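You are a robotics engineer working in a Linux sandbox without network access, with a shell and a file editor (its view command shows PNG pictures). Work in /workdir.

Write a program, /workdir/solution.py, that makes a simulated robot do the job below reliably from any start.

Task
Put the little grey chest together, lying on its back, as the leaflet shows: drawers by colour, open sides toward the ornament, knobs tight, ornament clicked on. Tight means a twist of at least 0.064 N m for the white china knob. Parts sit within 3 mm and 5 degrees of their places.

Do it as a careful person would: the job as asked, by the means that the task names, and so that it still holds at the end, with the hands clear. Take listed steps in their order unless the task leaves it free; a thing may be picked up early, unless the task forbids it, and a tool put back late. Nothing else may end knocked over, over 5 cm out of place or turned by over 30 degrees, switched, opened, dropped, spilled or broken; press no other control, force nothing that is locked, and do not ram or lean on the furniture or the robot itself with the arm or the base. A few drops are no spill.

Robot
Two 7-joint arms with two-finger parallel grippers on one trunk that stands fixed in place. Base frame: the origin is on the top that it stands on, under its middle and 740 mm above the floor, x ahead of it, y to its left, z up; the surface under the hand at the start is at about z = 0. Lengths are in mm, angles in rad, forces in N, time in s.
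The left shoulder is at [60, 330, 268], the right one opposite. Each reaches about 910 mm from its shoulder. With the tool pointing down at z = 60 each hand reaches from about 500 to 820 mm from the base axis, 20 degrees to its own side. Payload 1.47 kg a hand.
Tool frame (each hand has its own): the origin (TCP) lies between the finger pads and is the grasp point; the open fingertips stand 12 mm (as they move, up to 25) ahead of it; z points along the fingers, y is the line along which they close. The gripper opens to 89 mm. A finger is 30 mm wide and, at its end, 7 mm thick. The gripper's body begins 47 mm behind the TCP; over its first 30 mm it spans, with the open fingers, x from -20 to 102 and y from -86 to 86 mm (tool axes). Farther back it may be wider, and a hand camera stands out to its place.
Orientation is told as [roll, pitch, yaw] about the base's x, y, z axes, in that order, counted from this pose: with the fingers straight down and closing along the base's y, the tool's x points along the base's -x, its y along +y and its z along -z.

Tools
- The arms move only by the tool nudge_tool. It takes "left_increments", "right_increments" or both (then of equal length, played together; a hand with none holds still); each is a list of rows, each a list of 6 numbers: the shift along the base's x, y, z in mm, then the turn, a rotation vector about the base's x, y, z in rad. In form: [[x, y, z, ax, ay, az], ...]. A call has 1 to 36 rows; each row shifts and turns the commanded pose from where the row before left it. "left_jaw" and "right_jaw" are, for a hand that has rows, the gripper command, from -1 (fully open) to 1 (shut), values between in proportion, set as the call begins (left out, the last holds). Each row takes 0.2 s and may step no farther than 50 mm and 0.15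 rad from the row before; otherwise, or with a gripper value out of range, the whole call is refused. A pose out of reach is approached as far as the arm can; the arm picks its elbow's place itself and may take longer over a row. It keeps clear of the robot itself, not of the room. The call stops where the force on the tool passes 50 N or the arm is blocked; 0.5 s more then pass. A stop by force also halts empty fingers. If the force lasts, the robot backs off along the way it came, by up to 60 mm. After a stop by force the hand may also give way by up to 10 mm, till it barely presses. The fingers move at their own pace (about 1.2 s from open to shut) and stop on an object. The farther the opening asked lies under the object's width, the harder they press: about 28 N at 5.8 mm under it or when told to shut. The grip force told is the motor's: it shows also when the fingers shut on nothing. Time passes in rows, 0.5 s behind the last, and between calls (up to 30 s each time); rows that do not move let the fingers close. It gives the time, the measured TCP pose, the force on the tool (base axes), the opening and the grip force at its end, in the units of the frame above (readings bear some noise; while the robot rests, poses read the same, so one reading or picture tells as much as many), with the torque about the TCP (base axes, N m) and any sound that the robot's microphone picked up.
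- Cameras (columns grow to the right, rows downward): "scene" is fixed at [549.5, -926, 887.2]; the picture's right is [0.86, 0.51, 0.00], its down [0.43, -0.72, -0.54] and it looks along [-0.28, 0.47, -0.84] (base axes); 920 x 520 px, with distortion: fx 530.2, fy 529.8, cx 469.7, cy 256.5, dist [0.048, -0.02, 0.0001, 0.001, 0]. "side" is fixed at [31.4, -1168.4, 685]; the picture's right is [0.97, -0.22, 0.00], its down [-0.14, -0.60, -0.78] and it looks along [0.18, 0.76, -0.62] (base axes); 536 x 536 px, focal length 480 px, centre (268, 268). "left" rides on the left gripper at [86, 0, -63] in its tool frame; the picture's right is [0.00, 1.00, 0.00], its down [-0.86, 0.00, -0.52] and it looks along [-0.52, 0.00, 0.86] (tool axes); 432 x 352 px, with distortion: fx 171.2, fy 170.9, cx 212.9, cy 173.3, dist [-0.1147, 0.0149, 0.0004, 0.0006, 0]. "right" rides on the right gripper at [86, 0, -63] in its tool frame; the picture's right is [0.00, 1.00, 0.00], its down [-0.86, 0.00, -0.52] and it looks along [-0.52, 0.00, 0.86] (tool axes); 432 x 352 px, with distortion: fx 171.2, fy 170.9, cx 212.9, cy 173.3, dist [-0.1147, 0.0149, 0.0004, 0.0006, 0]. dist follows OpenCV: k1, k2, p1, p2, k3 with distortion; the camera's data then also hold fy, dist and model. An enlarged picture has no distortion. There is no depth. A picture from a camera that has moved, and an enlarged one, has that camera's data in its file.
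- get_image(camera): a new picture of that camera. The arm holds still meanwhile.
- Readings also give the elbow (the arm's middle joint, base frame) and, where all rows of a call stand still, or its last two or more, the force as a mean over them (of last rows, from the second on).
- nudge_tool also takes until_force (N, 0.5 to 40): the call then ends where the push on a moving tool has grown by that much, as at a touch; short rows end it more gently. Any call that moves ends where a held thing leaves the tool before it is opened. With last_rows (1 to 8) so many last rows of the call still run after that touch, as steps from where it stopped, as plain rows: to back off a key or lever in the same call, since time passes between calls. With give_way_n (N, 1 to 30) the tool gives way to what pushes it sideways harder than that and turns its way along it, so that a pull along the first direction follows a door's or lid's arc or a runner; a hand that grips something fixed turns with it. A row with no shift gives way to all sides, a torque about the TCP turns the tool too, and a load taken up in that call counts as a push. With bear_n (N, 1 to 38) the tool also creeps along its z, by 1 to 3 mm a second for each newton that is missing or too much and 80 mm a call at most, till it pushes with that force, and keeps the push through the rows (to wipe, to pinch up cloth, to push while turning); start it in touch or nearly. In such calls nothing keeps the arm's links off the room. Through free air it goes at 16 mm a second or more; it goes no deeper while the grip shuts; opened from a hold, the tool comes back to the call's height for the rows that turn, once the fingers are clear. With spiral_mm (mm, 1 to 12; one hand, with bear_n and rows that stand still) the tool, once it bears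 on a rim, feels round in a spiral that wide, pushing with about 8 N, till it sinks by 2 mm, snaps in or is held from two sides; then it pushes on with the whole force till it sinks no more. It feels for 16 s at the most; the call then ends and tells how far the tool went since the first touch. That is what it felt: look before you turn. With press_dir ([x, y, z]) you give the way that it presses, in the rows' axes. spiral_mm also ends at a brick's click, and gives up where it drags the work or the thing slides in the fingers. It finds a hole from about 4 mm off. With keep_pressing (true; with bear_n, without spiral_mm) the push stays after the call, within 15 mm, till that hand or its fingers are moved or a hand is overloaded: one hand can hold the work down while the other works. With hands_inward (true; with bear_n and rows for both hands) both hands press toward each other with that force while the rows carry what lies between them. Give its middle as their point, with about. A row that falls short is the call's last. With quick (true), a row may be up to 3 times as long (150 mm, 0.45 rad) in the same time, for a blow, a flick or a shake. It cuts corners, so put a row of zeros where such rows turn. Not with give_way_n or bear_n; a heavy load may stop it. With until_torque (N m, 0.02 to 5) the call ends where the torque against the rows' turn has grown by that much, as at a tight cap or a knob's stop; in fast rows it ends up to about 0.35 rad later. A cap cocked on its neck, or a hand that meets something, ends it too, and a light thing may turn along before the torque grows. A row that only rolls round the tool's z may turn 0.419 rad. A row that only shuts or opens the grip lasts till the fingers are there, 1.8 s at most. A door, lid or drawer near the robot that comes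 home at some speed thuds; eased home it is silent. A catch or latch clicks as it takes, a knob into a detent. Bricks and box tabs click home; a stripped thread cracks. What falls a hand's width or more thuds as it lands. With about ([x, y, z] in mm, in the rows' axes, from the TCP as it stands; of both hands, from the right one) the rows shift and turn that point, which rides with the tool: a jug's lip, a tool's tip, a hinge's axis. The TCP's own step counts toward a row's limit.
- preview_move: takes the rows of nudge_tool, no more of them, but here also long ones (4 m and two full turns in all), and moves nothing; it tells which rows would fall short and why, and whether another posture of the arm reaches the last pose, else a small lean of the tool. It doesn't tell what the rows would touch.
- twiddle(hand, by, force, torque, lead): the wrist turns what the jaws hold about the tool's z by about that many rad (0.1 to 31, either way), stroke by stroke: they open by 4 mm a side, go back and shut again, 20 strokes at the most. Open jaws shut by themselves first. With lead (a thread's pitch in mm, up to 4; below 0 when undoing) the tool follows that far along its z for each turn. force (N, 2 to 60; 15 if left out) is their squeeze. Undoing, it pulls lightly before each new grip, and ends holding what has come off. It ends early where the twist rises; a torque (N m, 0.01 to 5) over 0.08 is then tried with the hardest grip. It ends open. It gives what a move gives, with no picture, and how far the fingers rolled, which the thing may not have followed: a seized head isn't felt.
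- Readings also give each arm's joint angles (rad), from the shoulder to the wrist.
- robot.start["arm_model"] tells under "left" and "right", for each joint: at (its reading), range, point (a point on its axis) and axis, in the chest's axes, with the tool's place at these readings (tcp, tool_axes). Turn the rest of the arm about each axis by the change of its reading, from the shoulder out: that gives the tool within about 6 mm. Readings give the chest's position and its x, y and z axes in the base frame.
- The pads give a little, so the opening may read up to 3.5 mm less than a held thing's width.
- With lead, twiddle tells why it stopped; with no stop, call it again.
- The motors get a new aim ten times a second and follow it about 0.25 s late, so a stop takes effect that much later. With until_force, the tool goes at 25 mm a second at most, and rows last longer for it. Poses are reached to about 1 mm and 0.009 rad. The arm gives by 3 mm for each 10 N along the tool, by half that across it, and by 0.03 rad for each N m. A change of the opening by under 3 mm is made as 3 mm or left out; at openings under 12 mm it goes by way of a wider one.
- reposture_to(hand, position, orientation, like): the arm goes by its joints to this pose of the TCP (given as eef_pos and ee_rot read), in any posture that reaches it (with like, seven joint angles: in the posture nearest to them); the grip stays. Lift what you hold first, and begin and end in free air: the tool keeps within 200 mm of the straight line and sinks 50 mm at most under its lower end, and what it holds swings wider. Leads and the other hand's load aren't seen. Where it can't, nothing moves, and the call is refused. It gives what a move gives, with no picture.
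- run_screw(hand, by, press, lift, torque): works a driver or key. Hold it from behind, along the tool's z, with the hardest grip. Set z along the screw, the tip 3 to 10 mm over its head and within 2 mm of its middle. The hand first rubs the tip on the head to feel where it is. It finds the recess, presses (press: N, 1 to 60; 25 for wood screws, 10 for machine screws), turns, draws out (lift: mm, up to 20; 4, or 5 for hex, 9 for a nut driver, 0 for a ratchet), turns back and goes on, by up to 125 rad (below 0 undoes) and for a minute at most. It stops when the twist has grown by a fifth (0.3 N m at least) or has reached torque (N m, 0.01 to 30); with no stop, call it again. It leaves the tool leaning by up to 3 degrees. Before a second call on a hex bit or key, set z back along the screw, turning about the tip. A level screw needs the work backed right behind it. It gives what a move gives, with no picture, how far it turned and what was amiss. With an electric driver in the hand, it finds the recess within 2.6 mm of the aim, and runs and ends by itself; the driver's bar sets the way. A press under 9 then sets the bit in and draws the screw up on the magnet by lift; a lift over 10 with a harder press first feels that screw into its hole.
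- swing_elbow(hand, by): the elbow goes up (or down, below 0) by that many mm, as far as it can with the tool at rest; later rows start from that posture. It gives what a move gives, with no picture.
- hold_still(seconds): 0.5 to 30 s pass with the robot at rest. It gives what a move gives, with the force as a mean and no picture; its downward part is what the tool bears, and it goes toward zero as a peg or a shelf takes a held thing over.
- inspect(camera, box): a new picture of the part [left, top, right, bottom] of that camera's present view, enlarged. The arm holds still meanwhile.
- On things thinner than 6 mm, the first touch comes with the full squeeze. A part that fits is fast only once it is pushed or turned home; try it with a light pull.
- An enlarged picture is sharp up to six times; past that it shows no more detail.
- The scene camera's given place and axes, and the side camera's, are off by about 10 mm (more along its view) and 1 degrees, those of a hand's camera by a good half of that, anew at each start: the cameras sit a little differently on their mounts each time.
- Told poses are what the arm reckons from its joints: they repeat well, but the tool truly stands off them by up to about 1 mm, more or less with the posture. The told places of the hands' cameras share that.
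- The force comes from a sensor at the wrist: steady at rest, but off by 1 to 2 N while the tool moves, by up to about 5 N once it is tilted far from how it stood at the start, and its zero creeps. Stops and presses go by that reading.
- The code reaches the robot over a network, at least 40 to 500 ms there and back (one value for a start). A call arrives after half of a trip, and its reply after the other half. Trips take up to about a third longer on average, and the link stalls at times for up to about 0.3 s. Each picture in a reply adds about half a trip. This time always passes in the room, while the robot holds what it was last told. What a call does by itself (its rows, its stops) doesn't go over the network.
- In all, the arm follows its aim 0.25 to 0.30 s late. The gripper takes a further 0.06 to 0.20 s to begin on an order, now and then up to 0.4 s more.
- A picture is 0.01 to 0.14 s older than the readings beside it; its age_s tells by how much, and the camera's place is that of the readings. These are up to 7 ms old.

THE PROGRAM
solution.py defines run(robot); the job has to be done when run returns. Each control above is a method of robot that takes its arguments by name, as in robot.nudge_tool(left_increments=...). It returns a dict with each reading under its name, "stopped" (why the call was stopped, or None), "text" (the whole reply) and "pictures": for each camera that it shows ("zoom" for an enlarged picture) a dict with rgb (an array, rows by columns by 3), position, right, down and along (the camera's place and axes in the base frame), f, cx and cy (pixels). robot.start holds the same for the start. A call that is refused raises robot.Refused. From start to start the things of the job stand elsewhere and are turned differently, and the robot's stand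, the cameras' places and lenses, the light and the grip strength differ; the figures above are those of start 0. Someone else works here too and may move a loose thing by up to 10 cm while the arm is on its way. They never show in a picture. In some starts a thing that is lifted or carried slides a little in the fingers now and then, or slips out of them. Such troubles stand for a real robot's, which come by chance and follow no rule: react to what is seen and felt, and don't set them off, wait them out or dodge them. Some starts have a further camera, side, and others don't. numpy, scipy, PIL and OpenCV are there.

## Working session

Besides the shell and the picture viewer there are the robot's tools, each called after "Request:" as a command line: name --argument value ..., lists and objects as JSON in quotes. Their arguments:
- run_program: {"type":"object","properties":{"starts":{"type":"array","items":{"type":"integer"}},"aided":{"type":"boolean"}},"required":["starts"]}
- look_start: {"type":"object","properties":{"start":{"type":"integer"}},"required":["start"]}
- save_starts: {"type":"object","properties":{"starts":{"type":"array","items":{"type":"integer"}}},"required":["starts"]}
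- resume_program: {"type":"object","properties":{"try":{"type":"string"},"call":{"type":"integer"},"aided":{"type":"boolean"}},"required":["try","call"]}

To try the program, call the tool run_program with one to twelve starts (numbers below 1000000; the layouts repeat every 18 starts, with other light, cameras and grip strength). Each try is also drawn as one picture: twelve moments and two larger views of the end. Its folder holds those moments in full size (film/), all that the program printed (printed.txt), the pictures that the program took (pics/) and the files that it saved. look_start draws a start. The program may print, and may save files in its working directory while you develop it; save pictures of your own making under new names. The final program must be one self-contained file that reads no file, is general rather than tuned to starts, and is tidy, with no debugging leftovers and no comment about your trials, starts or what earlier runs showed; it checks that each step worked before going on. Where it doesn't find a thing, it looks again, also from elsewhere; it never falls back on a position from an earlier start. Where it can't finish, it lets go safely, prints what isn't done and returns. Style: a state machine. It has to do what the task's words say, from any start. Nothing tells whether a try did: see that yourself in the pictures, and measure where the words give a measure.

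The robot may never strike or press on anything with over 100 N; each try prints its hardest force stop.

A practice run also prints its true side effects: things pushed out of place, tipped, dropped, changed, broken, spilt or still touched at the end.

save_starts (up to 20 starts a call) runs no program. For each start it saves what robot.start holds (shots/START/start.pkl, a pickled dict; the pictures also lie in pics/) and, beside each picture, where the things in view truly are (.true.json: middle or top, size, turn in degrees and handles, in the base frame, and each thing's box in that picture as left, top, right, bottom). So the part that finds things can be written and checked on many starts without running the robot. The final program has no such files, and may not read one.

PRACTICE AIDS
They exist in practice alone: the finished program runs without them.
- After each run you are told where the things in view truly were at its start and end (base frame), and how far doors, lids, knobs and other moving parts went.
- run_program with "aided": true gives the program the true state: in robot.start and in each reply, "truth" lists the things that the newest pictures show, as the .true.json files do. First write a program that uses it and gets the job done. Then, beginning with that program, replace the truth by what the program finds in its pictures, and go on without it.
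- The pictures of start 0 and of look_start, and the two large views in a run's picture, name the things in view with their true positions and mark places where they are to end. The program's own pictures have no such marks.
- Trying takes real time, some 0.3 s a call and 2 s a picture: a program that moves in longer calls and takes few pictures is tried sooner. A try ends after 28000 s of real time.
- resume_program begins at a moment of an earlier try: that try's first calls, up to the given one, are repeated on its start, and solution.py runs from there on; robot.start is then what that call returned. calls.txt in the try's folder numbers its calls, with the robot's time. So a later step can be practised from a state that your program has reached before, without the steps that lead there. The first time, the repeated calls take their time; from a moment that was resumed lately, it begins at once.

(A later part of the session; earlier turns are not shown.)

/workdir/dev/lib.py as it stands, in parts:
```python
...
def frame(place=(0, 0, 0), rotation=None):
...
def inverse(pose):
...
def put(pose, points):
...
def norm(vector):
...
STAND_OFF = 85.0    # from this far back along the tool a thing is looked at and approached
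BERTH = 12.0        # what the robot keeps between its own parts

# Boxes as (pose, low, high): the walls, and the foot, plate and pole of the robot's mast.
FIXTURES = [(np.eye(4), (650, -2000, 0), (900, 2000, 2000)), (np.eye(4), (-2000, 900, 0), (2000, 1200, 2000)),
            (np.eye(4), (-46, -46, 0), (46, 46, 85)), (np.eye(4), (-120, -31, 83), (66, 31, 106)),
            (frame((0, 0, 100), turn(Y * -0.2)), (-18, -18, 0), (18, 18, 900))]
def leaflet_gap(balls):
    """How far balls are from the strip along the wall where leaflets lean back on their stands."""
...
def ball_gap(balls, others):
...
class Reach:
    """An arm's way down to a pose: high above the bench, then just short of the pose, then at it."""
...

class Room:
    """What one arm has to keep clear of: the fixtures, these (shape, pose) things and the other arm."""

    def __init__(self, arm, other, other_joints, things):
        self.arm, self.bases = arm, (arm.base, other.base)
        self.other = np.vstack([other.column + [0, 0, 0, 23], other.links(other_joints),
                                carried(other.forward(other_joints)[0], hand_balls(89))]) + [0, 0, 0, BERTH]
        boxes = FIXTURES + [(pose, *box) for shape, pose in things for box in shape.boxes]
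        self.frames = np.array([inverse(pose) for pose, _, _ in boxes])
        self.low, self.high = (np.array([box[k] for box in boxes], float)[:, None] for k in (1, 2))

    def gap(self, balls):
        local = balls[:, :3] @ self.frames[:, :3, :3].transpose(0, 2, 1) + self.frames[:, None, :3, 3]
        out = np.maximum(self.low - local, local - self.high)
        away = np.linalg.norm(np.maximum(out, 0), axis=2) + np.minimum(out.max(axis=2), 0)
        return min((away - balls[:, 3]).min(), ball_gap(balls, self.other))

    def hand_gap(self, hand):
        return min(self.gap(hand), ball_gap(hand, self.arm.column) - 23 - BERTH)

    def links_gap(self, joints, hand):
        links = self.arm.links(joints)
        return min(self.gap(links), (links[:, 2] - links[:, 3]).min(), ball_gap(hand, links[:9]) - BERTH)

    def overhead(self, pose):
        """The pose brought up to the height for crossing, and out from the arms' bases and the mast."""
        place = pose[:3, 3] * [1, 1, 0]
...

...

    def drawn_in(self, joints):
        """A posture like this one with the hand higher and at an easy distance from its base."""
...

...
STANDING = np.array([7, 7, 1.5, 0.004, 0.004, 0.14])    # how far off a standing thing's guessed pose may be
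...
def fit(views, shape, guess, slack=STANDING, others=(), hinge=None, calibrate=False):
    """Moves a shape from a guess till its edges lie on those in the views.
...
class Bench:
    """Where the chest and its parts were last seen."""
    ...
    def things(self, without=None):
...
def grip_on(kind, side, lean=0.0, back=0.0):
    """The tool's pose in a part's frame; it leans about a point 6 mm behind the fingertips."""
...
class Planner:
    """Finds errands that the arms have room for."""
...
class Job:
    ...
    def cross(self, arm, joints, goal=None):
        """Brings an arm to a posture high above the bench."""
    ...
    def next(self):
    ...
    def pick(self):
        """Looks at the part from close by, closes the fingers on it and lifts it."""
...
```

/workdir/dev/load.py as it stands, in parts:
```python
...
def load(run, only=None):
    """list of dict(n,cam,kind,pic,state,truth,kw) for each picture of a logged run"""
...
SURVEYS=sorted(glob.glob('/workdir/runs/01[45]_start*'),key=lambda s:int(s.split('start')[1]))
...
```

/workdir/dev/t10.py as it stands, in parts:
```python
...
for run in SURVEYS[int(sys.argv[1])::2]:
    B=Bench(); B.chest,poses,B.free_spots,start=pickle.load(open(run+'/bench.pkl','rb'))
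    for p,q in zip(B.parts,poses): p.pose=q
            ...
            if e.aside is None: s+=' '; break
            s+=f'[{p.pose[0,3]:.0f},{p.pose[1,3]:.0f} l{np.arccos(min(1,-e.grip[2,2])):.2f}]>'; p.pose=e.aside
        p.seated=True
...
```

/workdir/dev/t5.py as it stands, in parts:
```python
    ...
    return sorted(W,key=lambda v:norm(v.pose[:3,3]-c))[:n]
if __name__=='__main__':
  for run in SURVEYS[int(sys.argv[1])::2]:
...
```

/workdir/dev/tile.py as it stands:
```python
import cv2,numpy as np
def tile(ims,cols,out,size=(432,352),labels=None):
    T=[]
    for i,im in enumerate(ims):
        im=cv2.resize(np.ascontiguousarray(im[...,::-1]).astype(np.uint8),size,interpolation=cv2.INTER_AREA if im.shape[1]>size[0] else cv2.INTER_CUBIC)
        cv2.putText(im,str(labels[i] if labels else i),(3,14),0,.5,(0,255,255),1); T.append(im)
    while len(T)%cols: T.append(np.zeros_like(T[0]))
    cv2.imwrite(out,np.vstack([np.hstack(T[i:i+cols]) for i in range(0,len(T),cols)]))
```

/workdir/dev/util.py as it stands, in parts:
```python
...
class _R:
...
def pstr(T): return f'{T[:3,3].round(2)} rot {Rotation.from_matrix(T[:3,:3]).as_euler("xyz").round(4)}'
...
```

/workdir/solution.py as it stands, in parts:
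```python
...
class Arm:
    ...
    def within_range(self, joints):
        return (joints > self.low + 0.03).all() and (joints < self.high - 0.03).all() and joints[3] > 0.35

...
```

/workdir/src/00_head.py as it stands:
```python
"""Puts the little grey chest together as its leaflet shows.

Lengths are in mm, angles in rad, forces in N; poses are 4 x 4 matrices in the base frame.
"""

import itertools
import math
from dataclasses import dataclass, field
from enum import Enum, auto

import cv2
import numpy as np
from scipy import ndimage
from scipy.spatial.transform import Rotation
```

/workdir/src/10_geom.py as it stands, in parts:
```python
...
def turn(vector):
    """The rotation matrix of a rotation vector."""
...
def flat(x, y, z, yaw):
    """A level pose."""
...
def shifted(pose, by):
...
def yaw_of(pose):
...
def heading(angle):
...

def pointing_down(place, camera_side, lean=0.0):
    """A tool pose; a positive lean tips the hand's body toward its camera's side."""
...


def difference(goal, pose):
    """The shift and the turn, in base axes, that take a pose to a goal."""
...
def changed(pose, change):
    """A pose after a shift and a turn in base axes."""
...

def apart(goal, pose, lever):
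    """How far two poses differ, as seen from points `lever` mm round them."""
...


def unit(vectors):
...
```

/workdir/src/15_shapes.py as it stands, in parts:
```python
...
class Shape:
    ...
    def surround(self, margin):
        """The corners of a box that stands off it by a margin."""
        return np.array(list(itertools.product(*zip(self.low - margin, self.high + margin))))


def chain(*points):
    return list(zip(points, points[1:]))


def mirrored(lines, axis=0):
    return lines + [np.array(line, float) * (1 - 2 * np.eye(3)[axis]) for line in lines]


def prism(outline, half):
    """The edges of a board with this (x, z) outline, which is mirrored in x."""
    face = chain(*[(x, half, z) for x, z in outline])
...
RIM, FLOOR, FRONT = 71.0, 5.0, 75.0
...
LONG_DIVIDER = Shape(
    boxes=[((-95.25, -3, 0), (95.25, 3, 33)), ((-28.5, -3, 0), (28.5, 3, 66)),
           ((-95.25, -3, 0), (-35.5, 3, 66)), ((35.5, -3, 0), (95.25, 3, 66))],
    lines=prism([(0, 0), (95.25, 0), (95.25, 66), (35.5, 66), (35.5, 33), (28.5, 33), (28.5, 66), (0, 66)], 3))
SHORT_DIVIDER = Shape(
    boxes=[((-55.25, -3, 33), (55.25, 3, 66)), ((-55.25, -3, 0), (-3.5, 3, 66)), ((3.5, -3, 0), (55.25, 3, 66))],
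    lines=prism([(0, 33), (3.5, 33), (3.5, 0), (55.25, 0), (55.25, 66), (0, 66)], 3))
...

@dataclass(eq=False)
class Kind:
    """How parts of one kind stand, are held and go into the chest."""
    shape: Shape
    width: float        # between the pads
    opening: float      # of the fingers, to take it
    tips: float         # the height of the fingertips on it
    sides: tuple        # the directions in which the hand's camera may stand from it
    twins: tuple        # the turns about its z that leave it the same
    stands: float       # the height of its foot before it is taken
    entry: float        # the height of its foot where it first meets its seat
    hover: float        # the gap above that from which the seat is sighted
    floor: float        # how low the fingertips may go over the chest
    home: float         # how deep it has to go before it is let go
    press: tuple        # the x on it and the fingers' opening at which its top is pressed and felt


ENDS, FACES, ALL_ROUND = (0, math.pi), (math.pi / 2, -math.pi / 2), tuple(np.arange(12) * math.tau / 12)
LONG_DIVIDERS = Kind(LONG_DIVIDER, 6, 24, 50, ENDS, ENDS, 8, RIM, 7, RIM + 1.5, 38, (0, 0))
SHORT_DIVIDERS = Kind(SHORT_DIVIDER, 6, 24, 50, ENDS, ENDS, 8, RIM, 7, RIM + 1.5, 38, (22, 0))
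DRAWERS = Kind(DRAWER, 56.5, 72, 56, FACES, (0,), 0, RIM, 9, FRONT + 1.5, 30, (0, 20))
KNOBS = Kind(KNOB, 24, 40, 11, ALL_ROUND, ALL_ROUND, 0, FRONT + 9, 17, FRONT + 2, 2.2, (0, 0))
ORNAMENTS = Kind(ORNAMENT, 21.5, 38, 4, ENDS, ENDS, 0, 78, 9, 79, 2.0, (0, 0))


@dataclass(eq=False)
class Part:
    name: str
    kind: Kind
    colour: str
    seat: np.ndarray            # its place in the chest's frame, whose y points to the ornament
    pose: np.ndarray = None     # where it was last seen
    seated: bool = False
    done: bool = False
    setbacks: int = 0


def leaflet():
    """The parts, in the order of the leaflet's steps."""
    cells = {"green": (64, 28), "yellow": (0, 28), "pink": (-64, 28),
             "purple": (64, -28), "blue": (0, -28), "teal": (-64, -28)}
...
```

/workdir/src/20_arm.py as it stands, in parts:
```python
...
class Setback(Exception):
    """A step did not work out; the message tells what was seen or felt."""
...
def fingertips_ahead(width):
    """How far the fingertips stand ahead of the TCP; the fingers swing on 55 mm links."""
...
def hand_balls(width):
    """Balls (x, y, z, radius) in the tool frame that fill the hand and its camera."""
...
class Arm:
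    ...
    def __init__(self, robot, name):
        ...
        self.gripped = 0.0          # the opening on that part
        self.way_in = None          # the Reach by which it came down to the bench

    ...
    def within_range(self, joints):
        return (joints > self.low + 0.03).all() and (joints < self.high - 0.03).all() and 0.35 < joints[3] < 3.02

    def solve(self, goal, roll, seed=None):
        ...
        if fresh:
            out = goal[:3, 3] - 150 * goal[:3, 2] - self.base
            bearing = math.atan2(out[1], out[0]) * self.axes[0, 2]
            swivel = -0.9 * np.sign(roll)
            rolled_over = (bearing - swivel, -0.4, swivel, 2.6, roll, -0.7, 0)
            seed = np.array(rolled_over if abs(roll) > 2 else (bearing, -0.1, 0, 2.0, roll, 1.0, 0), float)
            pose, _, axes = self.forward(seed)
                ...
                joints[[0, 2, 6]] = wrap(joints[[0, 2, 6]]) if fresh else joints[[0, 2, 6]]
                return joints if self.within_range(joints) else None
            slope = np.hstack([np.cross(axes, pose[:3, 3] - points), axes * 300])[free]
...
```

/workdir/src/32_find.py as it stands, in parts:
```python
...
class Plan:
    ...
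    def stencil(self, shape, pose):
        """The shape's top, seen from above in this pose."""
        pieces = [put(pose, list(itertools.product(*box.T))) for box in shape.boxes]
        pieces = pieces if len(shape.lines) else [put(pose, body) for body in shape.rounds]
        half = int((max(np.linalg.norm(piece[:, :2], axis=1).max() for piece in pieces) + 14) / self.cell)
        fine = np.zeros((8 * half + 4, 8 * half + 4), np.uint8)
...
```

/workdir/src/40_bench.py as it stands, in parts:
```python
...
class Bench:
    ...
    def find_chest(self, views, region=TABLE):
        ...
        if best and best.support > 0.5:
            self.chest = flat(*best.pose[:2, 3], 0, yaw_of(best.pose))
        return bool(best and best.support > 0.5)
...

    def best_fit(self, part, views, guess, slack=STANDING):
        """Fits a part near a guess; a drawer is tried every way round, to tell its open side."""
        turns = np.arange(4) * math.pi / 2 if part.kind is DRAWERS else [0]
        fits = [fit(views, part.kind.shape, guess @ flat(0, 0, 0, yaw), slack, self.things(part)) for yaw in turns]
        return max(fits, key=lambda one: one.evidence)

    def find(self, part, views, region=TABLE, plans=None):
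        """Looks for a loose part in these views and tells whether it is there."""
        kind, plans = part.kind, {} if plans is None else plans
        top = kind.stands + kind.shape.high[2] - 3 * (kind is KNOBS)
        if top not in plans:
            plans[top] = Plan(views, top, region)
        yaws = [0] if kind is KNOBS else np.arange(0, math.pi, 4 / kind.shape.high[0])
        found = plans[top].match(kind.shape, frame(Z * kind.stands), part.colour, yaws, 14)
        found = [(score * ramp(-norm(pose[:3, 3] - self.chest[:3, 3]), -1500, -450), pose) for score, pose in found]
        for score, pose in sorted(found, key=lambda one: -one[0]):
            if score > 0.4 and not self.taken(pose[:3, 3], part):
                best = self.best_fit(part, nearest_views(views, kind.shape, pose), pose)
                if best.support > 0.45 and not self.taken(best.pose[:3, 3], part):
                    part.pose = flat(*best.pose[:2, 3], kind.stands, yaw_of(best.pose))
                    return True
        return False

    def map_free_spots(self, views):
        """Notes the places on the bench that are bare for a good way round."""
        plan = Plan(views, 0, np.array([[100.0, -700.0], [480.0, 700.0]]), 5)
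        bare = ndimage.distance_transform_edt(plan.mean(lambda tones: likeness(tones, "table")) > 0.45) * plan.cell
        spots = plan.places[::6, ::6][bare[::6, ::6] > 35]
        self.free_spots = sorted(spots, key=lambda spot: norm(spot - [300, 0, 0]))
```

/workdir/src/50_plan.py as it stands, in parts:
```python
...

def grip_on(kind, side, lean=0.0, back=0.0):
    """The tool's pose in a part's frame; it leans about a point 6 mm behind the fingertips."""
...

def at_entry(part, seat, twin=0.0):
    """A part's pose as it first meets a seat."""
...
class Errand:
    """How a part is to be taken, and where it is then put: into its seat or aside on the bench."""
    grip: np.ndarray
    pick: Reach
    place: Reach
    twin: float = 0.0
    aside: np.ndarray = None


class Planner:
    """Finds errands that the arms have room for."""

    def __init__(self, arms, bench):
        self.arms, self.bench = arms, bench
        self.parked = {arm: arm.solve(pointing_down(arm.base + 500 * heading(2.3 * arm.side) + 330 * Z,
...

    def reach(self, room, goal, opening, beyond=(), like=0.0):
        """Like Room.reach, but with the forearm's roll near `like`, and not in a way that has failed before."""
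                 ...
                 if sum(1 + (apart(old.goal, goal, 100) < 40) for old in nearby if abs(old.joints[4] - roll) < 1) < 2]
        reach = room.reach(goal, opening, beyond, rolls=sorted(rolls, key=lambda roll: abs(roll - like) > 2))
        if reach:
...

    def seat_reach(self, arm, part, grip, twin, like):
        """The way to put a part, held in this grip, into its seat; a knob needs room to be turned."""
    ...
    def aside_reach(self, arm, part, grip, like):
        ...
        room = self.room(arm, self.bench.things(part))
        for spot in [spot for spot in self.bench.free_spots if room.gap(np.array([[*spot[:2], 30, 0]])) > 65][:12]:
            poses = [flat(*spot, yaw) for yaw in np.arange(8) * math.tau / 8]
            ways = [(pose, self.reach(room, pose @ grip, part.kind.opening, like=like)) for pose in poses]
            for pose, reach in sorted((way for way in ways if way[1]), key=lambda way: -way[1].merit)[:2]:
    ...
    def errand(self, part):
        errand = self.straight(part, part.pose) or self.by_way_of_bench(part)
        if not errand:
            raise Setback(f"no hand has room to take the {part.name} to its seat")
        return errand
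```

```bash
cd /workdir && python - <<'EOF'
from dev.ed import *
sub('25_room.py','''BERTH = 12.0        # what the robot keeps between its own parts
''','''BERTH = 20.0        # with less between its own parts, the robot may refuse a move
''')
between('25_room.py','class Room:','    def overhead','''class Room:
    """What one arm has to keep clear of: the fixtures, these (shape, pose) things, itself and the other arm."""

    def __init__(self, arm, other, other_joints, things):
        self.arm, self.bases = arm, (arm.base, other.base)
        self.columns = np.vstack([arm.column, other.column]) + [0, 0, 0, 23]
        self.other = np.vstack([other.column, other.links(other_joints),
                                carried(other.forward(other_joints)[0], hand_balls(89))])
        boxes = FIXTURES + [(pose, *box) for shape, pose in things for box in shape.boxes]
        self.frames = np.array([inverse(pose) for pose, _, _ in boxes])
        self.low, self.high = (np.array([box[k] for box in boxes], float)[:, None] for k in (1, 2))

    def gap(self, balls):
        local = balls[:, :3] @ self.frames[:, :3, :3].transpose(0, 2, 1) + self.frames[:, None, :3, 3]
        out = np.maximum(self.low - local, local - self.high)
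        away = np.linalg.norm(np.maximum(out, 0), axis=2) + np.minimum(out.max(axis=2), 0)
        return (away - balls[:, 3]).min()

    def posture_gaps(self, joints, hand):
        """The gaps between the arm's links and things, the hand and its own arm, and the two arms."""
        links = self.arm.links(joints)
        return (min(self.gap(links), (links[:, 2] - links[:, 3]).min()),
                min(ball_gap(hand, np.vstack([self.columns, links[:9]])), 250 * (3.1 - joints[3])),
                ball_gap(np.vstack([hand, links]), self.other))

''')
between('25_room.py','    def reach(','    def drawn_in','''    def reach(self, goal, opening, beyond, rolls):
        """The way down to a pose and on through the poses `beyond` it, or None if there is none."""
        near = goal @ frame((0, 0, -STAND_OFF))
        high = self.overhead(near)
        poses = [high, frame((high + near)[:3, 3] / 2, goal[:3, :3]), near,
                 goal @ frame((0, 0, -55)), goal @ frame((0, 0, -25)), goal, *beyond]
        if max(norm(pose[:3, 3] - 220 * pose[:3, 2] - self.arm.points[1]) for pose in poses) > 800:
            return None
        hands = [carried(pose, hand_balls(opening)) for pose in poses]
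        swept = np.vstack(hands)
        gap = self.gap(swept)
        if gap < 2 or (swept[:, 2] - swept[:, 3]).min() < 0.5 or ball_gap(swept, self.columns) < 0:
            return None
        for roll in rolls:
            postures, berth = [], BERTH
            for pose, hand in zip(poses, hands):
                joints = self.arm.solve(pose, roll, postures[-1] if postures else None)
                gaps = [-1] if joints is None else self.posture_gaps(joints, hand)
                if min(gaps) < 0:
                    break
                postures.append(joints)
                berth = min(berth, *gaps)
            else:
                stretch = max(0.0, 1.1 - min(joints[3] for joints in postures))
                merit = (min(gap, 22) + 0.4 * min(leaflet_gap(swept), 15) + 1.5 * (berth - BERTH)
                         - 5 * abs(roll) - 25 * stretch)
                return Reach(self.arm, postures[0], high, near, goal, merit)
        return None

    def gaps(self, joints, balls):
        """In a posture for crossing: the gap to anything solid, and that to the leaflets' strip."""
        hand = carried(self.arm.forward(joints)[0], balls)
        links, own, other = self.posture_gaps(joints, hand)
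        lowest = (hand[:, 2] - hand[:, 3]).min()
        return np.array([min(self.gap(hand), links, own - BERTH, other - 2 * BERTH, lowest - 90), leaflet_gap(hand)])

''')
sub('20_arm.py'," and 0.35 < joints[3] < 3.02"," and joints[3] > 0.35")
sub('50_plan.py',"reach = room.reach(goal, opening, beyond, rolls=sorted(","reach = room.reach(goal, opening, beyond, sorted(",
'''        errand = self.straight(part, part.pose) or self.by_way_of_bench(part)
''','''        errand = self.straight(part, part.pose)
        if not errand or errand.pick.merit < 5:
            detour = self.by_way_of_bench(part)
            if detour and (not errand or detour.pick.merit > errand.pick.merit + 15):
                errand = detour
''',
'''if room.gap(np.array([[*spot[:2], 30, 0]])) > 65][:12]:''','''if room.gap(np.array([[*spot[:2], 30, 0]])) > 65
                     and min(norm(spot - base) for base in room.bases) > 230][:12]:''')
EOF
python dev/build.py lib; cd dev; (OMP_NUM_THREADS=1 python t10.py 0 > /tmp/a0 2>&1 & OMP_NUM_THREADS=1 python t10.py 1 > /tmp/a1 2>&1; wait); cat /tmp/a0 /tmp/a1
```

```text
1518 lines
18 (371,-373) r20/28 r20/28 r28/28 r21/28 l22/28v[102,-209 l0.30]>r28/28 r28/28 r28/28 r12*/15* r-6/28v r28/28 r28/28 r28/28[141,-430 l0.55]>r28/28 r28/28 r28/28 r28/28 r28/28  t9
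20 (289,209) r20/28 r20/28 r28/28 l28/28 l28/28[140,471 l0.30]>r28/28 l24/15*vv l28/28 l28/28 l3/13 l28/28 l28/28 r28/28 l28/28v l28/28 r28/28 l28/28v  t9
22 (322,-251) r20/28 r20/28 r28/28 r28/28 l26'/28v[112,-217 l0.30]>r28/28 l10/28v[429,-93 l0.30]>r28/28 r8/27 l28/28vv l28/28 r28/28 r28/28[185,-365 l0.80]>r28/28 r28/28[220,-491 l0.30]>r28/28 r27/28 r15*/15* r28/28 r28/28  t14
24 (320,-399) r20/28 r20/28 r28/28 r28/4 l28/28v[221,-240 l0.00]>r28/28 r28/28 r28/11* l28/28v[106,-172 l0.00]>r28/28 r17/28 r28/15 r28/28 r28/28 r28/3 r28/28 r28/28[120,-463 l0.55]>r28/28 r28/28  t9
26 (323,-245) r20/28 r20/28 r28/28 l28/28v l21/25vv r27/28 l28/28v r28/28 r28/28 r12/28[152,-386 l0.55]>l28/28v r28/28 r28/28[166,-452 l0.55]>r28/28 r28/28 r15*/15* r28/28[273,-404 l0.30]>r28/28 r28/28  t15
28 (310,32) r20/28 r20/28 r28/28 l28/28 r28/28 l26/28v l28/28 l20/28 l-3/28 r28/25[89,-46 l0.30]>r28/28 l28/28v l28/28 l28/28 r28/28 r15*/15*v r28/28  t10
30 (349,101) r20/28 r20/28 r28/28 l28/28 l7/28[191,298 l0.80]>l28/28 l28/28 l28/28 l28/23X[213,380 l0.80]>l28/28X l28/28 r28/28 l26/28v r24/28[81,-40 l0.80]>l28/28v l28/28 l28/28 l28/28 l28/28  t13
32 (328,219) r20/28v l20/28v l28/28 l28/28 l15*/15* l26/28v l21/28 l28/28[125,417 l0.55]>r28/28 l28/28 l28/28 l28/28 l22/28 r28/28v l28/28v l28/28 l28/28  t8
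34 (358,-274) r20/28 r20/28 r28/28 r13/28 l11/25vv r28/28 r25/28 r28/28 r28/28 r13*/28v[161,-391 l0.30]>r28/28 r14*/15* r15/28 r28/28[152,-453 l0.55]>r28/28 r10/28 l-16/28v[202,-313 l0.30]>r28/28 r28/28  t14
19 (289,203) r19/28 r20/28 r28/28 l28/28 l15*/15* l24/28v l28/28 l17/28 l28/15*v l28/28 l28/28 l15*/15* l20/28 r26'/28[92,220 l0.30]>r28/28 r28/28 r16/28  t9
21 (270,201) r20/28 r20/28 r28/28 l28/28 l25/28[219,373 l0.55]>r28/28 l28/28v l28/28 l10*/15*v l28/15*vv l28/28 l25/28 l28/28 l28/28 r27/28 r28/28v l24/28v[158,-236 l0.30]>l28/28  t10
23 (289,28) r20/28 r20/28 r28/28 l28/28 r28/28v l23/28v l28/28 l28/25[215,329 l0.80]>l28/28 l28/28 l28/28 l28/28 l28/28 l28/28 r28/28 l28/21v[194,-319 l0.30]>l28/28 l28/28  t14
25 (355,123) r20/28 r20/28 r28/28 l25/28 l28/28[192,323 l0.80]>l28/28 l28/28 l28/28[275,346 l0.30]>l28/28 l28/28[179,441 l0.55]>l28/28 l27/28 l28/28 l28/28 l28/28 l28/28 l28/28 l25/28 l25/28  t9
27 (310,-23) r20/28 r20/28 r28/28 r27/28 r12/28 l28/28v r28/28v r28/28 l28/28 l28/28 r15*/15* l28/28v l28/28 l27/28 l28/28 r15*/15*X  t8
29 (320,86) r20/28 r20/28 r28/28 l28/28 r28/28 l27/28v l21/28 r21/28v l24/28v r28/28 l28/28v l28/28 r28/28 l28/28v r5*/28 r28/28[159,-414 l0.55]>r28/28  t7
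31 (263,-243) r20/10 r20/-2 r28/27 r28/25 r28/28 l28/28v l14/21 l28/28v l28/28 r21/28 r28/28 r28/28[265,-431 l0.30]>r28/28 r9/28[149,-386 l0.55]>l28/21v r13/28[62,-426 l0.55]>l28/28v r28/28 r28/28  t13
33 (307,-65) r21/28 r20/28 r28/28 r28/28 l28/28v l28/28 r28/28 r28/28 l1/28v r12*/28 l21/28v l28/28 l28/28[217,-331 l0.30]>r28/28v l28/28v l28/28 r18/28  t14
35 (389,50) r20/28 r20/28 r28/28 l19/28 r28/28 l23/28v l28/28 l26/19[203,284 l0.80]>r26/28 l17/28v l28/28 r28/28 l28/28v l28/28 l28/28 l28/28 [NONE ornament [  68. -234.]]  t9
```

```bash
cd /workdir/dev; cat > t21.py <<'EOF'
from t5 import *
from util import _R
np.set_printoptions(suppress=True,linewidth=200,precision=2)
def setup(n,name):
    run=[r for r in SURVEYS if r.endswith(f'start{n}')][0]
    B=Bench(); B.chest,poses,B.free_spots,start=pickle.load(open(run+'/bench.pkl','rb'))
    for p,q in zip(B.parts,poses): p.pose=q
    for p in B.parts:
        if p.name==name: break
        p.seated=True
    arms=[Arm(_R(start),n) for n in('left','right')]
    return B,Planner(arms,B),arms,p,start
if __name__=='__main__':
  B,PL,arms,p,start=setup(35,'ornament'); print(pstr(p.pose))
  for arm in arms:
    room=PL.room(arm,B.things(p))
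    for side in p.kind.sides:
      for lean in (0,.3,-.3,.55,-.55,.8,-.8):
        for off in (0,30,-30):
            g=p.pose@frame(X*off)@grip_on(p.kind,side,lean,5*(lean!=0)); h=carried(g,hand_balls(38)); r=PL.reach(room,g,38)
            if r or off==0 and arm is arms[0]: print(arm.name,round(side,1),lean,off,round(room.gap(h)),round(ball_gap(h,room.columns)),r and round(r.merit))
  for n,name in ((30,'blue drawer'),(27,'ornament')):
    B,PL,arms,p,start=setup(n,name); e=PL.errand(p); a=e.pick.arm; room=PL.room(a,B.things(p))
    balls=np.vstack([hand_balls(p.kind.opening),np.c_[put(inverse(e.grip),p.kind.shape.corners),np.zeros(8)]])
    print(n,e.pick.joints,e.place.joints,e.pick.high[:3,3],e.place.high[:3,3],room.drawn_in(e.pick.joints),room.drawn_in(e.place.joints))
    print(np.array([room.gaps(q,balls) for q in np.linspace(e.pick.joints,e.place.joints,12)]).T)
EOF
OMP_NUM_THREADS=1 python t21.py
```

```text
[  68.31 -233.62    0.  ] rot [0.   0.   0.24]
left 0 0 0 118 -45 None
left 0 0.3 0 116 -25 None
left 0 0.3 30 120 1 -2
left 0 -0.3 0 124 -55 None
left 0 0.55 0 118 -7 None
left 0 0.55 30 126 8 9
left 0 -0.55 0 128 -50 None
left 0 0.8 0 122 -5 None
left 0 -0.8 0 132 -41 None
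left 3.1 0 0 118 -45 None
left 3.1 0.3 0 124 -55 None
left 3.1 -0.3 0 116 -25 None
left 3.1 0.55 0 128 -50 None
left 3.1 -0.55 0 118 -7 None
left 3.1 -0.55 30 126 2 0
left 3.1 0.8 0 132 -41 None
left 3.1 -0.8 0 122 -5 None
left 3.1 -0.8 30 134 10 8
right 0 0.3 30 120 1 -14
right 0 0.55 30 126 8 4
right 3.1 -0.55 30 126 2 1
right 3.1 -0.8 30 134 10 13
30 [-0.04 -0.88 -1.02  2.52  0.    1.59  1.15] [-3.   -0.87 -2.21  1.15  0.    1.87  1.02] [216.4 469.8 240. ] [382.48 -70.   240.  ] [ 0.28 -1.   -1.01  2.2   0.    1.74  1.46] None
[[ 48.21  74.17  97.94  73.23  40.94  38.13  -3.61 -59.2  -20.17 -44.59  65.48  46.94]
 [272.09 332.05 430.48 550.62 650.14 722.27 749.19 717.36 601.99 425.55 237.67  72.14]]
27 [ 0.76 -0.7  -0.78  2.42  2.65 -1.29 -1.44] [-3.01 -0.58 -2.15  1.48  2.65 -1.34 -0.36] [ 243.16 -432.93  240.  ] [380.86 -27.27 240.  ] [ 0.99 -0.66 -0.87  2.04  2.65 -1.57 -1.46] None
[[ 28.91  46.03  64.16  79.84  96.85  99.98  93.56  54.97 -56.45  -0.15  79.48 112.25]
 [282.61 319.28 382.27 482.57 592.1  694.01 730.37 689.29 586.83 452.29 304.23 163.46]]
```

```bash
cd /workdir; grep -n -A22 "AIM green drawer's knob" runs/018_start46/notes.txt | cut -c1-330 | head -40; grep -h '"twiddle"' runs/018_start46/log.jsonl | python -c "
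import sys,json
for l in sys.stdin:
    d=json.loads(l); r=d['reply']; print(d['n'],d['kw'],r['clock'],r['left_ft_torque'],r['right_ft_torque'],r['left_force'],r['right_force'],r['left_width'],r['right_width'],[x for x in r['text'].split('\n') if not x.startswith(('left_','right_','clock','chest','truth'))][-3:], [k for k in r if not k.startswith(('left','right','chest'))][:0])
" | cut -c1-520
```

```text
165:[708s n328 c328 r739] AIM green drawer's knob
166-   held 0.89 32 [-0.517  0.073  0.645 -0.    -0.     0.   ]
167-   held 0.9 122 [-0.046  0.106 -0.156 -0.    -0.003 -0.   ]
168-   chest 0.88 748 [ 0.325  0.187  0.426 -0.    -0.     0.002]
169-   drawer 0.85 133 [ 0.056 -0.105  0.096 -0.     0.    -0.003]
170-[713s n331 c331 r746] INSERT green drawer's knob
171-   aimed [-0.3  0.3  1.7 -0.6 -2.3  0.9] [0.1 0.2 0. ] [-0.03  0.02 -0.01]
172-   first True [ 0.2 -0.3 -3.3 -0.6 -0.3  0.9] [-0.2  0.7  2.6] [ 0.    0.08 -0.01]
173-   down [ 0.2 -0.4 -3.3 -0.6 -0.3  0.9] [0.  0.3 0.9] [-0.04  0.05 -0.02] True
174-[723s n336 c336 r757] TIGHTEN green drawer's knob
175-   twiddle [   -0.7     0.5    -3.8    -4.5     6.4 -2004.3] 2.007 2 None
176-   twiddle [   -0.3     0.5    -5.7    -7.1     8.6 -2577.3] 12.008 5 None
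177-   twiddle [   -0.2     0.1    -7.8   -11.1    -6.5 -2580.3] 12.008 5 None
178-   twiddle [   -1.3     0.2   -10.    -14.7     5.2 -2444.3] 11.798 6 the twist at the wrist rose to the torque asked for
179-[877s n343 c343 r912] CHECK green drawer's knob
180-   press None -0.34 [-0.2  0.3  0.8] []
181-[882s n346 c346 r917] NEXT green drawer's knob
182-[882s n346 c346 r917] PICK yellow drawer's knob
183-   errand left [ 1.27 -0.21  0.    2.23  0.    1.12  0.75] 28 28 False
184-   seen 0.71 20 [-0.849  1.764  0.003  0.    -0.    -0.004]
185-   grip 24.1 0.92 [-0.19  0.46  0.87] [0.2 0.3 0.4]
186-[906s n359 c359 r938] CARRY yellow drawer's knob
187-   chest 0.78 396 [-0.625  0.087  0.138 -0.    -0.     0.001]
337 {'hand': 'left', 'by': 2, 'lead': 1, 'torque': 0.12} 731.2 [-0.03, 0.04, 0.0] [-0.17, -0.02, -0.02] [0.2, 0.2, 0.0] [0.0, 1.1, 0.2] 35.6 20.2 ['fingers rolled: 2.007', 'strokes: 2'] []
339 {'hand': 'left', 'by': 12, 'lead': 1, 'torque': 0.12} 776.7 [-0.03, 0.02, -0.01] [-0.15, 0.05, -0.02] [0.1, 0.2, 0.3] [0.4, 1.0, 0.3] 35.6 20.2 ['fingers rolled: 12.008', 'strokes: 5'] []
341 {'hand': 'left', 'by': 12, 'lead': 1, 'torque': 0.12} 823.2 [-0.05, 0.03, -0.01] [-0.19, 0.01, -0.02] [0.2, 0.2, 0.3] [0.2, 1.2, 0.3] 35.6 20.2 ['fingers rolled: 12.008', 'strokes: 5'] []
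343 {'hand': 'left', 'by': 12, 'lead': 1, 'torque': 0.12} 876.7 [0.0, 0.0, -0.02] [-0.19, 0.03, -0.02] [-0.1, 0.0, 0.2] [0.4, 1.1, 0.3] 35.6 20.2 ['fingers rolled: 11.798', 'strokes: 6', 'stopped: the twist at the wrist rose to the torque asked for'] []
369 {'hand': 'left', 'by': 2, 'lead': 1, 'torque': 0.12} 928.9 [-0.04, 0.01, -0.01] [-0.19, 0.01, -0.02] [0.0, 0.2, 0.4] [0.2, 1.2, 0.2] 35.6 20.2 ['fingers rolled: 2.007', 'strokes: 2'] []
371 {'hand': 'left', 'by': 12, 'lead': 1, 'torque': 0.12} 974.5 [-0.03, -0.03, 0.0] [-0.23, 0.04, -0.02] [-0.1, 0.2, 0.2] [0.4, 1.4, 0.1] 35.6 20.2 ['fingers rolled: 12.008', 'strokes: 5'] []
373 {'hand': 'left', 'by': 12, 'lead': 1, 'torque': 0.12} 1020.7 [-0.03, 0.0, -0.01] [-0.27, 0.06, -0.02] [0.0, 0.2, 0.2] [0.5, 1.7, 0.0] 35.6 20.2 ['fingers rolled: 12.008', 'strokes: 5'] []
375 {'hand': 'left', 'by': 12, 'lead': 1, 'torque': 0.12} 1074.9 [-0.02, 0.02, -0.02] [-0.25, 0.05, -0.01] [0.1, 0.1, 0.3] [0.4, 1.5, 0.2] 35.6 20.2 ['fingers rolled: 11.345', 'strokes: 6', 'stopped: the twist at the wrist rose to the torque asked for'] []
```

```bash
cd /workdir && cp -r src dev/src_bak1 && python - <<'EOF'
from dev.ed import *
sub('10_geom.py','''def pointing_down(''','''def bearing(vector):
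    return math.atan2(vector[1], vector[0])


def pointing_down(''',
'''def apart(''','''def slid(pose, fitted):
    """A pose that lies as it did, but at the place and heading of a fitted one."""
    return changed(pose, difference(fitted, pose) * [1, 1, 0, 0, 0, 1])


def apart(''')
sub('20_arm.py','''            out = goal[:3, 3] - 150 * goal[:3, 2] - self.base
            bearing = math.atan2(out[1], out[0]) * self.axes[0, 2]
''','''            out = bearing(goal[:3, 3] - 150 * goal[:3, 2] - self.base) * self.axes[0, 2]
''','(bearing - swivel,','(out - swivel,','(bearing, -0.1,','(out, -0.1,',
'''return joints if self.within_range(joints) else None''','''return joints if self.within_range(joints) and abs(joints[2]) < 1.9 else None''',
'''        self.way_in = None ''','''        self.way_in = None ''')
sub('15_shapes.py','''        return np.array(list(itertools.product(*zip(self.low - margin, self.high + margin))))
''','''        return np.array(list(itertools.product(*zip(self.low - margin, self.high + margin))))

    def pieces(self):
        """The points that span each of its convex pieces."""
        return self.rounds + [np.array(list(itertools.product(*box.T))) for box in self.boxes if len(self.lines)]

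    def lying(self, up):
        """Its pose on the bench, its middle over the origin, with this direction of its own pointing up."""
        axis = np.cross(up, Z)
        rotation = turn(unit(axis if norm(axis) else X) * math.atan2(norm(axis), up[2]))
        lowest = (np.vstack(self.pieces()) @ rotation[2]).min()
        return frame(np.r_[-(rotation @ self.middle)[:2], -lowest], rotation)
''')
between('15_shapes.py','@dataclass(eq=False)\nclass Kind','@dataclass(eq=False)\nclass Part','''@dataclass(eq=False)
class Hold:
    """Where the pads pinch a part, the line along which they close, and how far apart they then are."""
    centre: tuple
    across: np.ndarray
    width: float

    @property
    def opening(self):
        return self.width + 16


@dataclass(eq=False)
class Kind:
    """How parts of one kind lie, are held and go into the chest."""
    shape: Shape
    holds: list         # in which it can be put into its seat
    spare_holds: list   # in which it can only be moved about
    rests: list         # the ways it may lie: what points up, and how many quarter turns set it upright
    twins: tuple        # the turns about its z that leave it the same
    stands: float       # the height of its foot before it is first taken
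    entry: float        # the height of its foot where it first meets its seat
    hover: float        # the gap above that from which the seat is sighted
    floor: float        # how low the fingertips may go over the chest
    home: float         # how deep it has to go before it is let go
    press: tuple        # the x on it and the fingers' opening at which its top is pressed and felt


ENDS, ALL_ROUND = (0, math.pi), tuple(np.arange(12) * math.tau / 12)
BOARD_RESTS = [(Z, 0), (X, 1), (-X, 1), (Y, 2), (-Y, 2)]
LONG_DIVIDERS, SHORT_DIVIDERS = (
    Kind(shape, holds=[Hold((0, 0, 56), Y, 6)],
         spare_holds=[Hold((x, 0, z), *grip) for x in (-far, far) for z, grip in ((33, (Z, 66)), (45, (Y, 6)))],
         rests=BOARD_RESTS, twins=ENDS, stands=8, entry=RIM, hover=7, floor=RIM + 1.5, home=38, press=(press, 0))
    for shape, far, press in ((LONG_DIVIDER, 70, 0), (SHORT_DIVIDER, 38, 22)))
DRAWERS = Kind(
    DRAWER, holds=[Hold((0, 0, 62), X, 56.5)],
    spare_holds=[Hold((0, 0, 63), Y, 48.5), Hold((0, -2, 20), X, 56.5)],
    rests=[(Z, 0), (X, 1), (-X, 1), (Y, 1), (0.048 * Z - Y, 1), (0.37 * Y - Z, 2), (-0.37 * Y - Z, 2)],
    twins=(0,), stands=0, entry=RIM, hover=9, floor=FRONT + 1.5, home=30, press=(0, 20))
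KNOBS = Kind(
    KNOB, holds=[Hold((0, 0, 17), heading(angle), 24) for angle in ALL_ROUND[:6]], spare_holds=[],
    rests=[(Z, 0), (X + 0.1 * Z, 1), (-Z, 2)],
    twins=ALL_ROUND, stands=0, entry=FRONT + 9, hover=17, floor=FRONT + 2, home=2.2, press=(0, 0))
ORNAMENTS = Kind(
    ORNAMENT, holds=[Hold((0, 0, 10), Y, 21.5)],
    spare_holds=[Hold((x, 0, z), *grip) for x in (-33, 33) for z, grip in ((5.5, (Z, 11)), (10, (Y, 21.5)))],
    rests=BOARD_RESTS, twins=ENDS, stands=0, entry=78, hover=9, floor=79, home=2.0, press=(0, 0))


''')
sub('32_find.py','''        pieces = [put(pose, list(itertools.product(*box.T))) for box in shape.boxes]
        pieces = pieces if len(shape.lines) else [put(pose, body) for body in shape.rounds]
''','''        pieces = [put(pose, piece) for piece in shape.pieces()]
''')
sub('40_bench.py',"self.chest = flat(*best.pose[:2, 3], 0, yaw_of(best.pose))","self.chest = slid(np.eye(4), best.pose)")
between('40_bench.py','    def best_fit','    def map_free','''    def best_fit(self, part, views, guess, slack=STANDING):
        """Fits a part near a guess, trying each way round that looks alike from above."""
        upright, middle = guess[2, 2] > 0.99, frame(put(guess, part.kind.shape.middle))
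        count = (4 if part.kind is DRAWERS else 1) if upright else 2
        guesses = [middle @ flat(0, 0, 0, k * math.tau / count) @ inverse(middle) @ guess for k in range(count)]
        slack = slack if upright else np.maximum(slack, [0, 0, 1.5, 0.04, 0.04, 0])
        fits = [(fit(views, part.kind.shape, pose, slack, self.things(part)), pose) for pose in guesses]
        best, pose = max(fits, key=lambda one: one[0].evidence)
        best.pose = slid(pose, best.pose)
        return best

    def find(self, part, views, region=TABLE, plans=None):
        """Looks for a loose part in these views and tells whether it is there.

        With `plans`, a store of the views' plans by their height, it is looked for only as it is supplied.
        """
        kind, shape, found = part.kind, part.kind.shape, []
        rests = [frame(Z * kind.stands)] + [shape.lying(up) for up, _ in kind.rests[not kind.stands:] if plans is None]
        plans = {} if plans is None else plans
        for rest in rests:
            top = round(put(rest, np.vstack(shape.pieces()[kind is DRAWERS:]))[:, 2].max() - 3 * (kind is KNOBS))
            plans[top] = plans.get(top) or Plan(views, top, region)
            yaws = [0] if kind is KNOBS and abs(rest[2, 2]) > 0.99 else np.arange(0, math.pi, 4 / shape.high[0])
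            found += plans[top].match(shape, rest, part.colour, yaws, 14)
        found = [(score * ramp(-norm(pose[:3, 3] - self.chest[:3, 3]), -1500, -450), pose, put(pose, shape.middle))
                 for score, pose in found]
        found = sorted((one for one in found if one[0] > 0.4 and not self.taken(one[2], part)), key=lambda one: -one[0])
        while found:
            alike = [one for one in found if norm((one[2] - found[0][2])[:2]) < 28]
            found = [one for one in found if not any(one is other for other in alike)]
            fits = [self.best_fit(part, nearest_views(views, shape, pose), pose) for _, pose, _ in alike]
            best = max(fits, key=lambda one: one.evidence)
            if best.support > 0.45 and not self.taken(put(best.pose, shape.middle), part):
                part.pose = best.pose
                return True
        return False

''')
between('50_plan.py','def grip_on(','def at_entry','''LEANS = (0, 0.3, -0.3, 0.55, -0.55, 0.8, -0.8, -1.05)


def grips(pose, holds, leans=(0,)):
    """The ways to take a part that lies in this pose, as (hold, the tool's pose in the part's frame)."""
    for hold, side, lean in itertools.product(holds, (-math.pi / 2, math.pi / 2), leans):
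        across = pose[:3, :3] @ hold.across
        if abs(across[2]) < 0.15:
            pinch = pointing_down(put(pose, hold.centre), bearing(across) + side, lean)
            yield hold, inverse(pose) @ pinch @ frame(Z * (6 - fingertips_ahead(hold.width)))


def lean_of(pose):
    return math.acos(np.clip(-pose[2, 2], -1, 1))


''')
sub('50_plan.py','''    grip: np.ndarray
    pick: Reach
    place: Reach
''','''    hold: Hold
    grip: np.ndarray
    pick: Reach
    place: Reach = None
''')
between('50_plan.py','    def seat_reach(',None,'''    def to_seat(self, part, errand, known=None):
        """The errand with the best way on into the part's seat, or None; `known` stores the ways by their turn."""
        arm, like, errands, known = errand.pick.arm, errand.pick.joints[4], [], {} if known is None else known
        for twin in part.kind.twins:
            goal = at_entry(part, self.bench.chest @ part.seat, twin) @ errand.grip
            key = round(math.degrees(yaw_of(goal))) % 360, round(like)
            if key not in known:
                beyond = [shifted(goal, Z * max(part.seat[2, 3] - part.kind.entry, -55))]
                beyond += [beyond[0] @ flat(0, 0, 0, roll) for roll in (0.6, 1.2, 1.8, 2.5) if part.kind is KNOBS]
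                known[key] = self.reach(self.room(arm, self.bench.loose(part)), goal, errand.hold.opening, beyond, like)
            errands += [replace(errand, place=known[key], twin=twin, aside=None)] if known[key] else []
        return max(errands, default=None, key=lambda one: one.merit)

    def straight(self, part, pose):
        """The best errand that takes a part from this pose right into its seat, or None."""
        errands = []
        for arm in self.arms if pose[2, 2] > 0.99 else ():
            room, known = self.room(arm, self.bench.things(part)), {}
            for hold, grip in grips(pose, part.kind.holds):
                pick = self.reach(room, pose @ grip, hold.opening)
                errands.append(pick and self.to_seat(part, Errand(hold, grip, pick), known))
        return max(filter(None, errands), default=None, key=lambda one: one.merit)

    def to_bench(self, part, errand, rest):
        """The errand with a way on to a free spot, where the part is to lie in this rest, or None."""
        room, shape = self.room(errand.pick.arm, self.bench.things(part)), part.kind.shape
        spots = [spot for spot in self.bench.free_spots if min(norm(spot - base) for base in room.bases) > 230
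                 and room.gap(np.array([[*spot[:2], 30, 0]])) > 55]
        for spot in spots[:14]:
            errands = []
            for yaw in np.arange(8) * math.tau / 8:
                pose = flat(*spot, yaw) @ rest
                if room.gap(np.c_[put(pose, shape.corners), np.zeros(8)]) > 25:
                    place = self.reach(room, pose @ errand.grip, errand.hold.opening, like=errand.pick.joints[4])
                    errands += [replace(errand, place=place, aside=pose)] if place else []
            for best in sorted(errands, key=lambda one: -one.merit)[:2]:
                if rest[2, 2] < 0.99 or self.straight(part, best.aside):
                    return best
        return None

    def by_way_of_bench(self, part):
        """The best errand that brings a part out into the open, and nearer to upright if it has toppled, or None."""
        kind, choices = part.kind, []
        turns = max(kind.rests, key=lambda rest: unit(rest[0]) @ part.pose[2, :3])[1]
        rests = [kind.shape.lying(up) for up, left in kind.rests if left == max(turns - 1, 0)]
        for arm in self.arms:
            room, itself = self.room(arm, self.bench.things(part)), self.room(arm, [(kind.shape, part.pose)])
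            for (hold, deepest), rest in itertools.product(grips(part.pose, kind.holds + kind.spare_holds, LEANS), rests):
                if abs(rest[2, :3] @ hold.across) > 0.15 or lean_of(rest @ deepest) > 1.2:
                    continue
                for back in (0, 3, 5):
                    grip = deepest @ frame(-Z * back)
                    pick = self.reach(room, part.pose @ grip, hold.opening)
                    if pick and itself.gap(carried(pick.goal, hand_balls(hold.opening))) > 1:
                        cost = 8 * (lean_of(pick.goal) ** 2 + lean_of(rest @ grip) ** 2) + back
                        choices.append((pick.merit - cost - 8 * (hold in kind.spare_holds), Errand(hold, grip, pick), rest))
                        break
        errands = (self.to_bench(part, *choice[1:]) for choice in sorted(choices, key=lambda one: -one[0])[:10])
        return next(filter(None, errands), None)

    def errand(self, part):
        errand = self.straight(part, part.pose)
        if not errand or errand.pick.merit < 5:
            detour = self.by_way_of_bench(part)
            if detour and (not errand or detour.pick.merit > errand.pick.merit + 15):
                errand = detour
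        if not errand:
            raise Setback(f"no hand has room to take the {part.name} to its seat")
        return errand
''')
sub('50_plan.py','''    aside: np.ndarray = None

''','''    aside: np.ndarray = None

    @property
    def merit(self):
        """Room at both ends counts for it; turning the joints, above all rolling the forearm over, against."""
        return self.pick.merit + self.place.merit - abs(self.pick.joints - self.place.joints) @ [1, 1, 1, 1, 8, 1, 1]

''')
sub('00_head.py','dataclass, field','dataclass, field, replace')
EOF
sed -i 's/p.kind.opening/e.hold.opening/; s/part.kind.opening/40/; s/l{np.arccos(min(1,-e.grip\[2,2\])):.2f}/l{lean_of(e.pick.goal):.2f}/' dev/t10.py; cat dev/t5.py
```

```text
from util import *
from t4 import tp,err
import sys
def near(TT,word,p):
    c=[t for t in TT if word in t['name']]
    t=min(c,key=lambda t:np.hypot(*(np.array(t['centre'][:2])-p[:2,3])))
    return t,np.hypot(*(np.array(t['centre'][:2])-p[:2,3]))
def views(run):
    es=[e for e in load(run) if e['cam']!='scene']; M=pickle.load(open(run+'/mounts.pkl','rb'))
    return es,[mkview(e,M[e['cam']]) for e in es],alltruth(es)
def best(V,p,n=3):
    c=p[:3,3]+[0,0,20]
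    W=[v for v in V if v.sees(c[None],15)[0]]
    return sorted(W,key=lambda v:norm(v.pose[:3,3]-c))[:n]
if __name__=='__main__':
  for run in SURVEYS[int(sys.argv[1])::2]:
    es,V,TT=views(run); t=time.time(); s=run[-2:]
    P=Plan(V,70)
    for col in ['pink','yellow','green','teal','blue','purple']:
        c=P.match(DRAWER,np.eye(4),col,np.arange(0,3.14,.13),2)
        if not c: s+=f' {col} NONE'; continue
        tt,d=near(TT,col,c[0][1])
        fs=[fit(best(V,c[0][1]),DRAWER,c[0][1]@flat(0,0,0,k*np.pi/2)) for k in range(4)]; fs.sort(key=lambda f:-f.evidence)
        e=wrap(yaw_of(fs[0].pose)-np.radians(tt['yaw']))
        s+=f' {col[:2]} {c[0][0]:.2f}/{c[1][0] if len(c)>1 else 0:.2f} s{fs[0].support:.2f}/{fs[1].support:.2f}'+(f' BAD{d:.0f}' if d>6 else '')+(f' YAW{e:.2f}' if abs(e)>.1 else '')
    P=Plan(V,22); c=P.match(KNOB,np.eye(4),'white',[0],9); s+='\n   kn'
    for a,p in c:
        tt,d=near(TT,'knob',p); f=fit(best(V,p),KNOB,p); s+=f' {a:.2f}({f.support:.2f})'+('x' if d>6 else '')
    P=Plan(V,74)
    for sh,w in((LONG_DIVIDER,'long'),(SHORT_DIVIDER,'short')):
        c=P.match(sh,frame((0,0,8)),'wood',np.arange(0,3.14,.04),4); s+='\n   '+w
        for a,p in c:
            tt,d=near(TT,w,p); f=fit(best(V,p),sh,p); d2=near(TT,w,f.pose)[1]; s+=f' {a:.2f}({f.support:.2f} {d:.0f}>{d2:.0f})'
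    P=Plan(V,11); c=P.match(ORNAMENT,np.eye(4),'gold',np.arange(0,3.14,.08),3); s+='  orn'
    for a,p in c: f=fit(best(V,p),ORNAMENT,p); s+=f' {a:.2f}({f.support:.2f} {p[0,3]:.0f},{p[1,3]:.0f})'
    print(s,'t%.0f'%(time.time()-t),flush=True)
```

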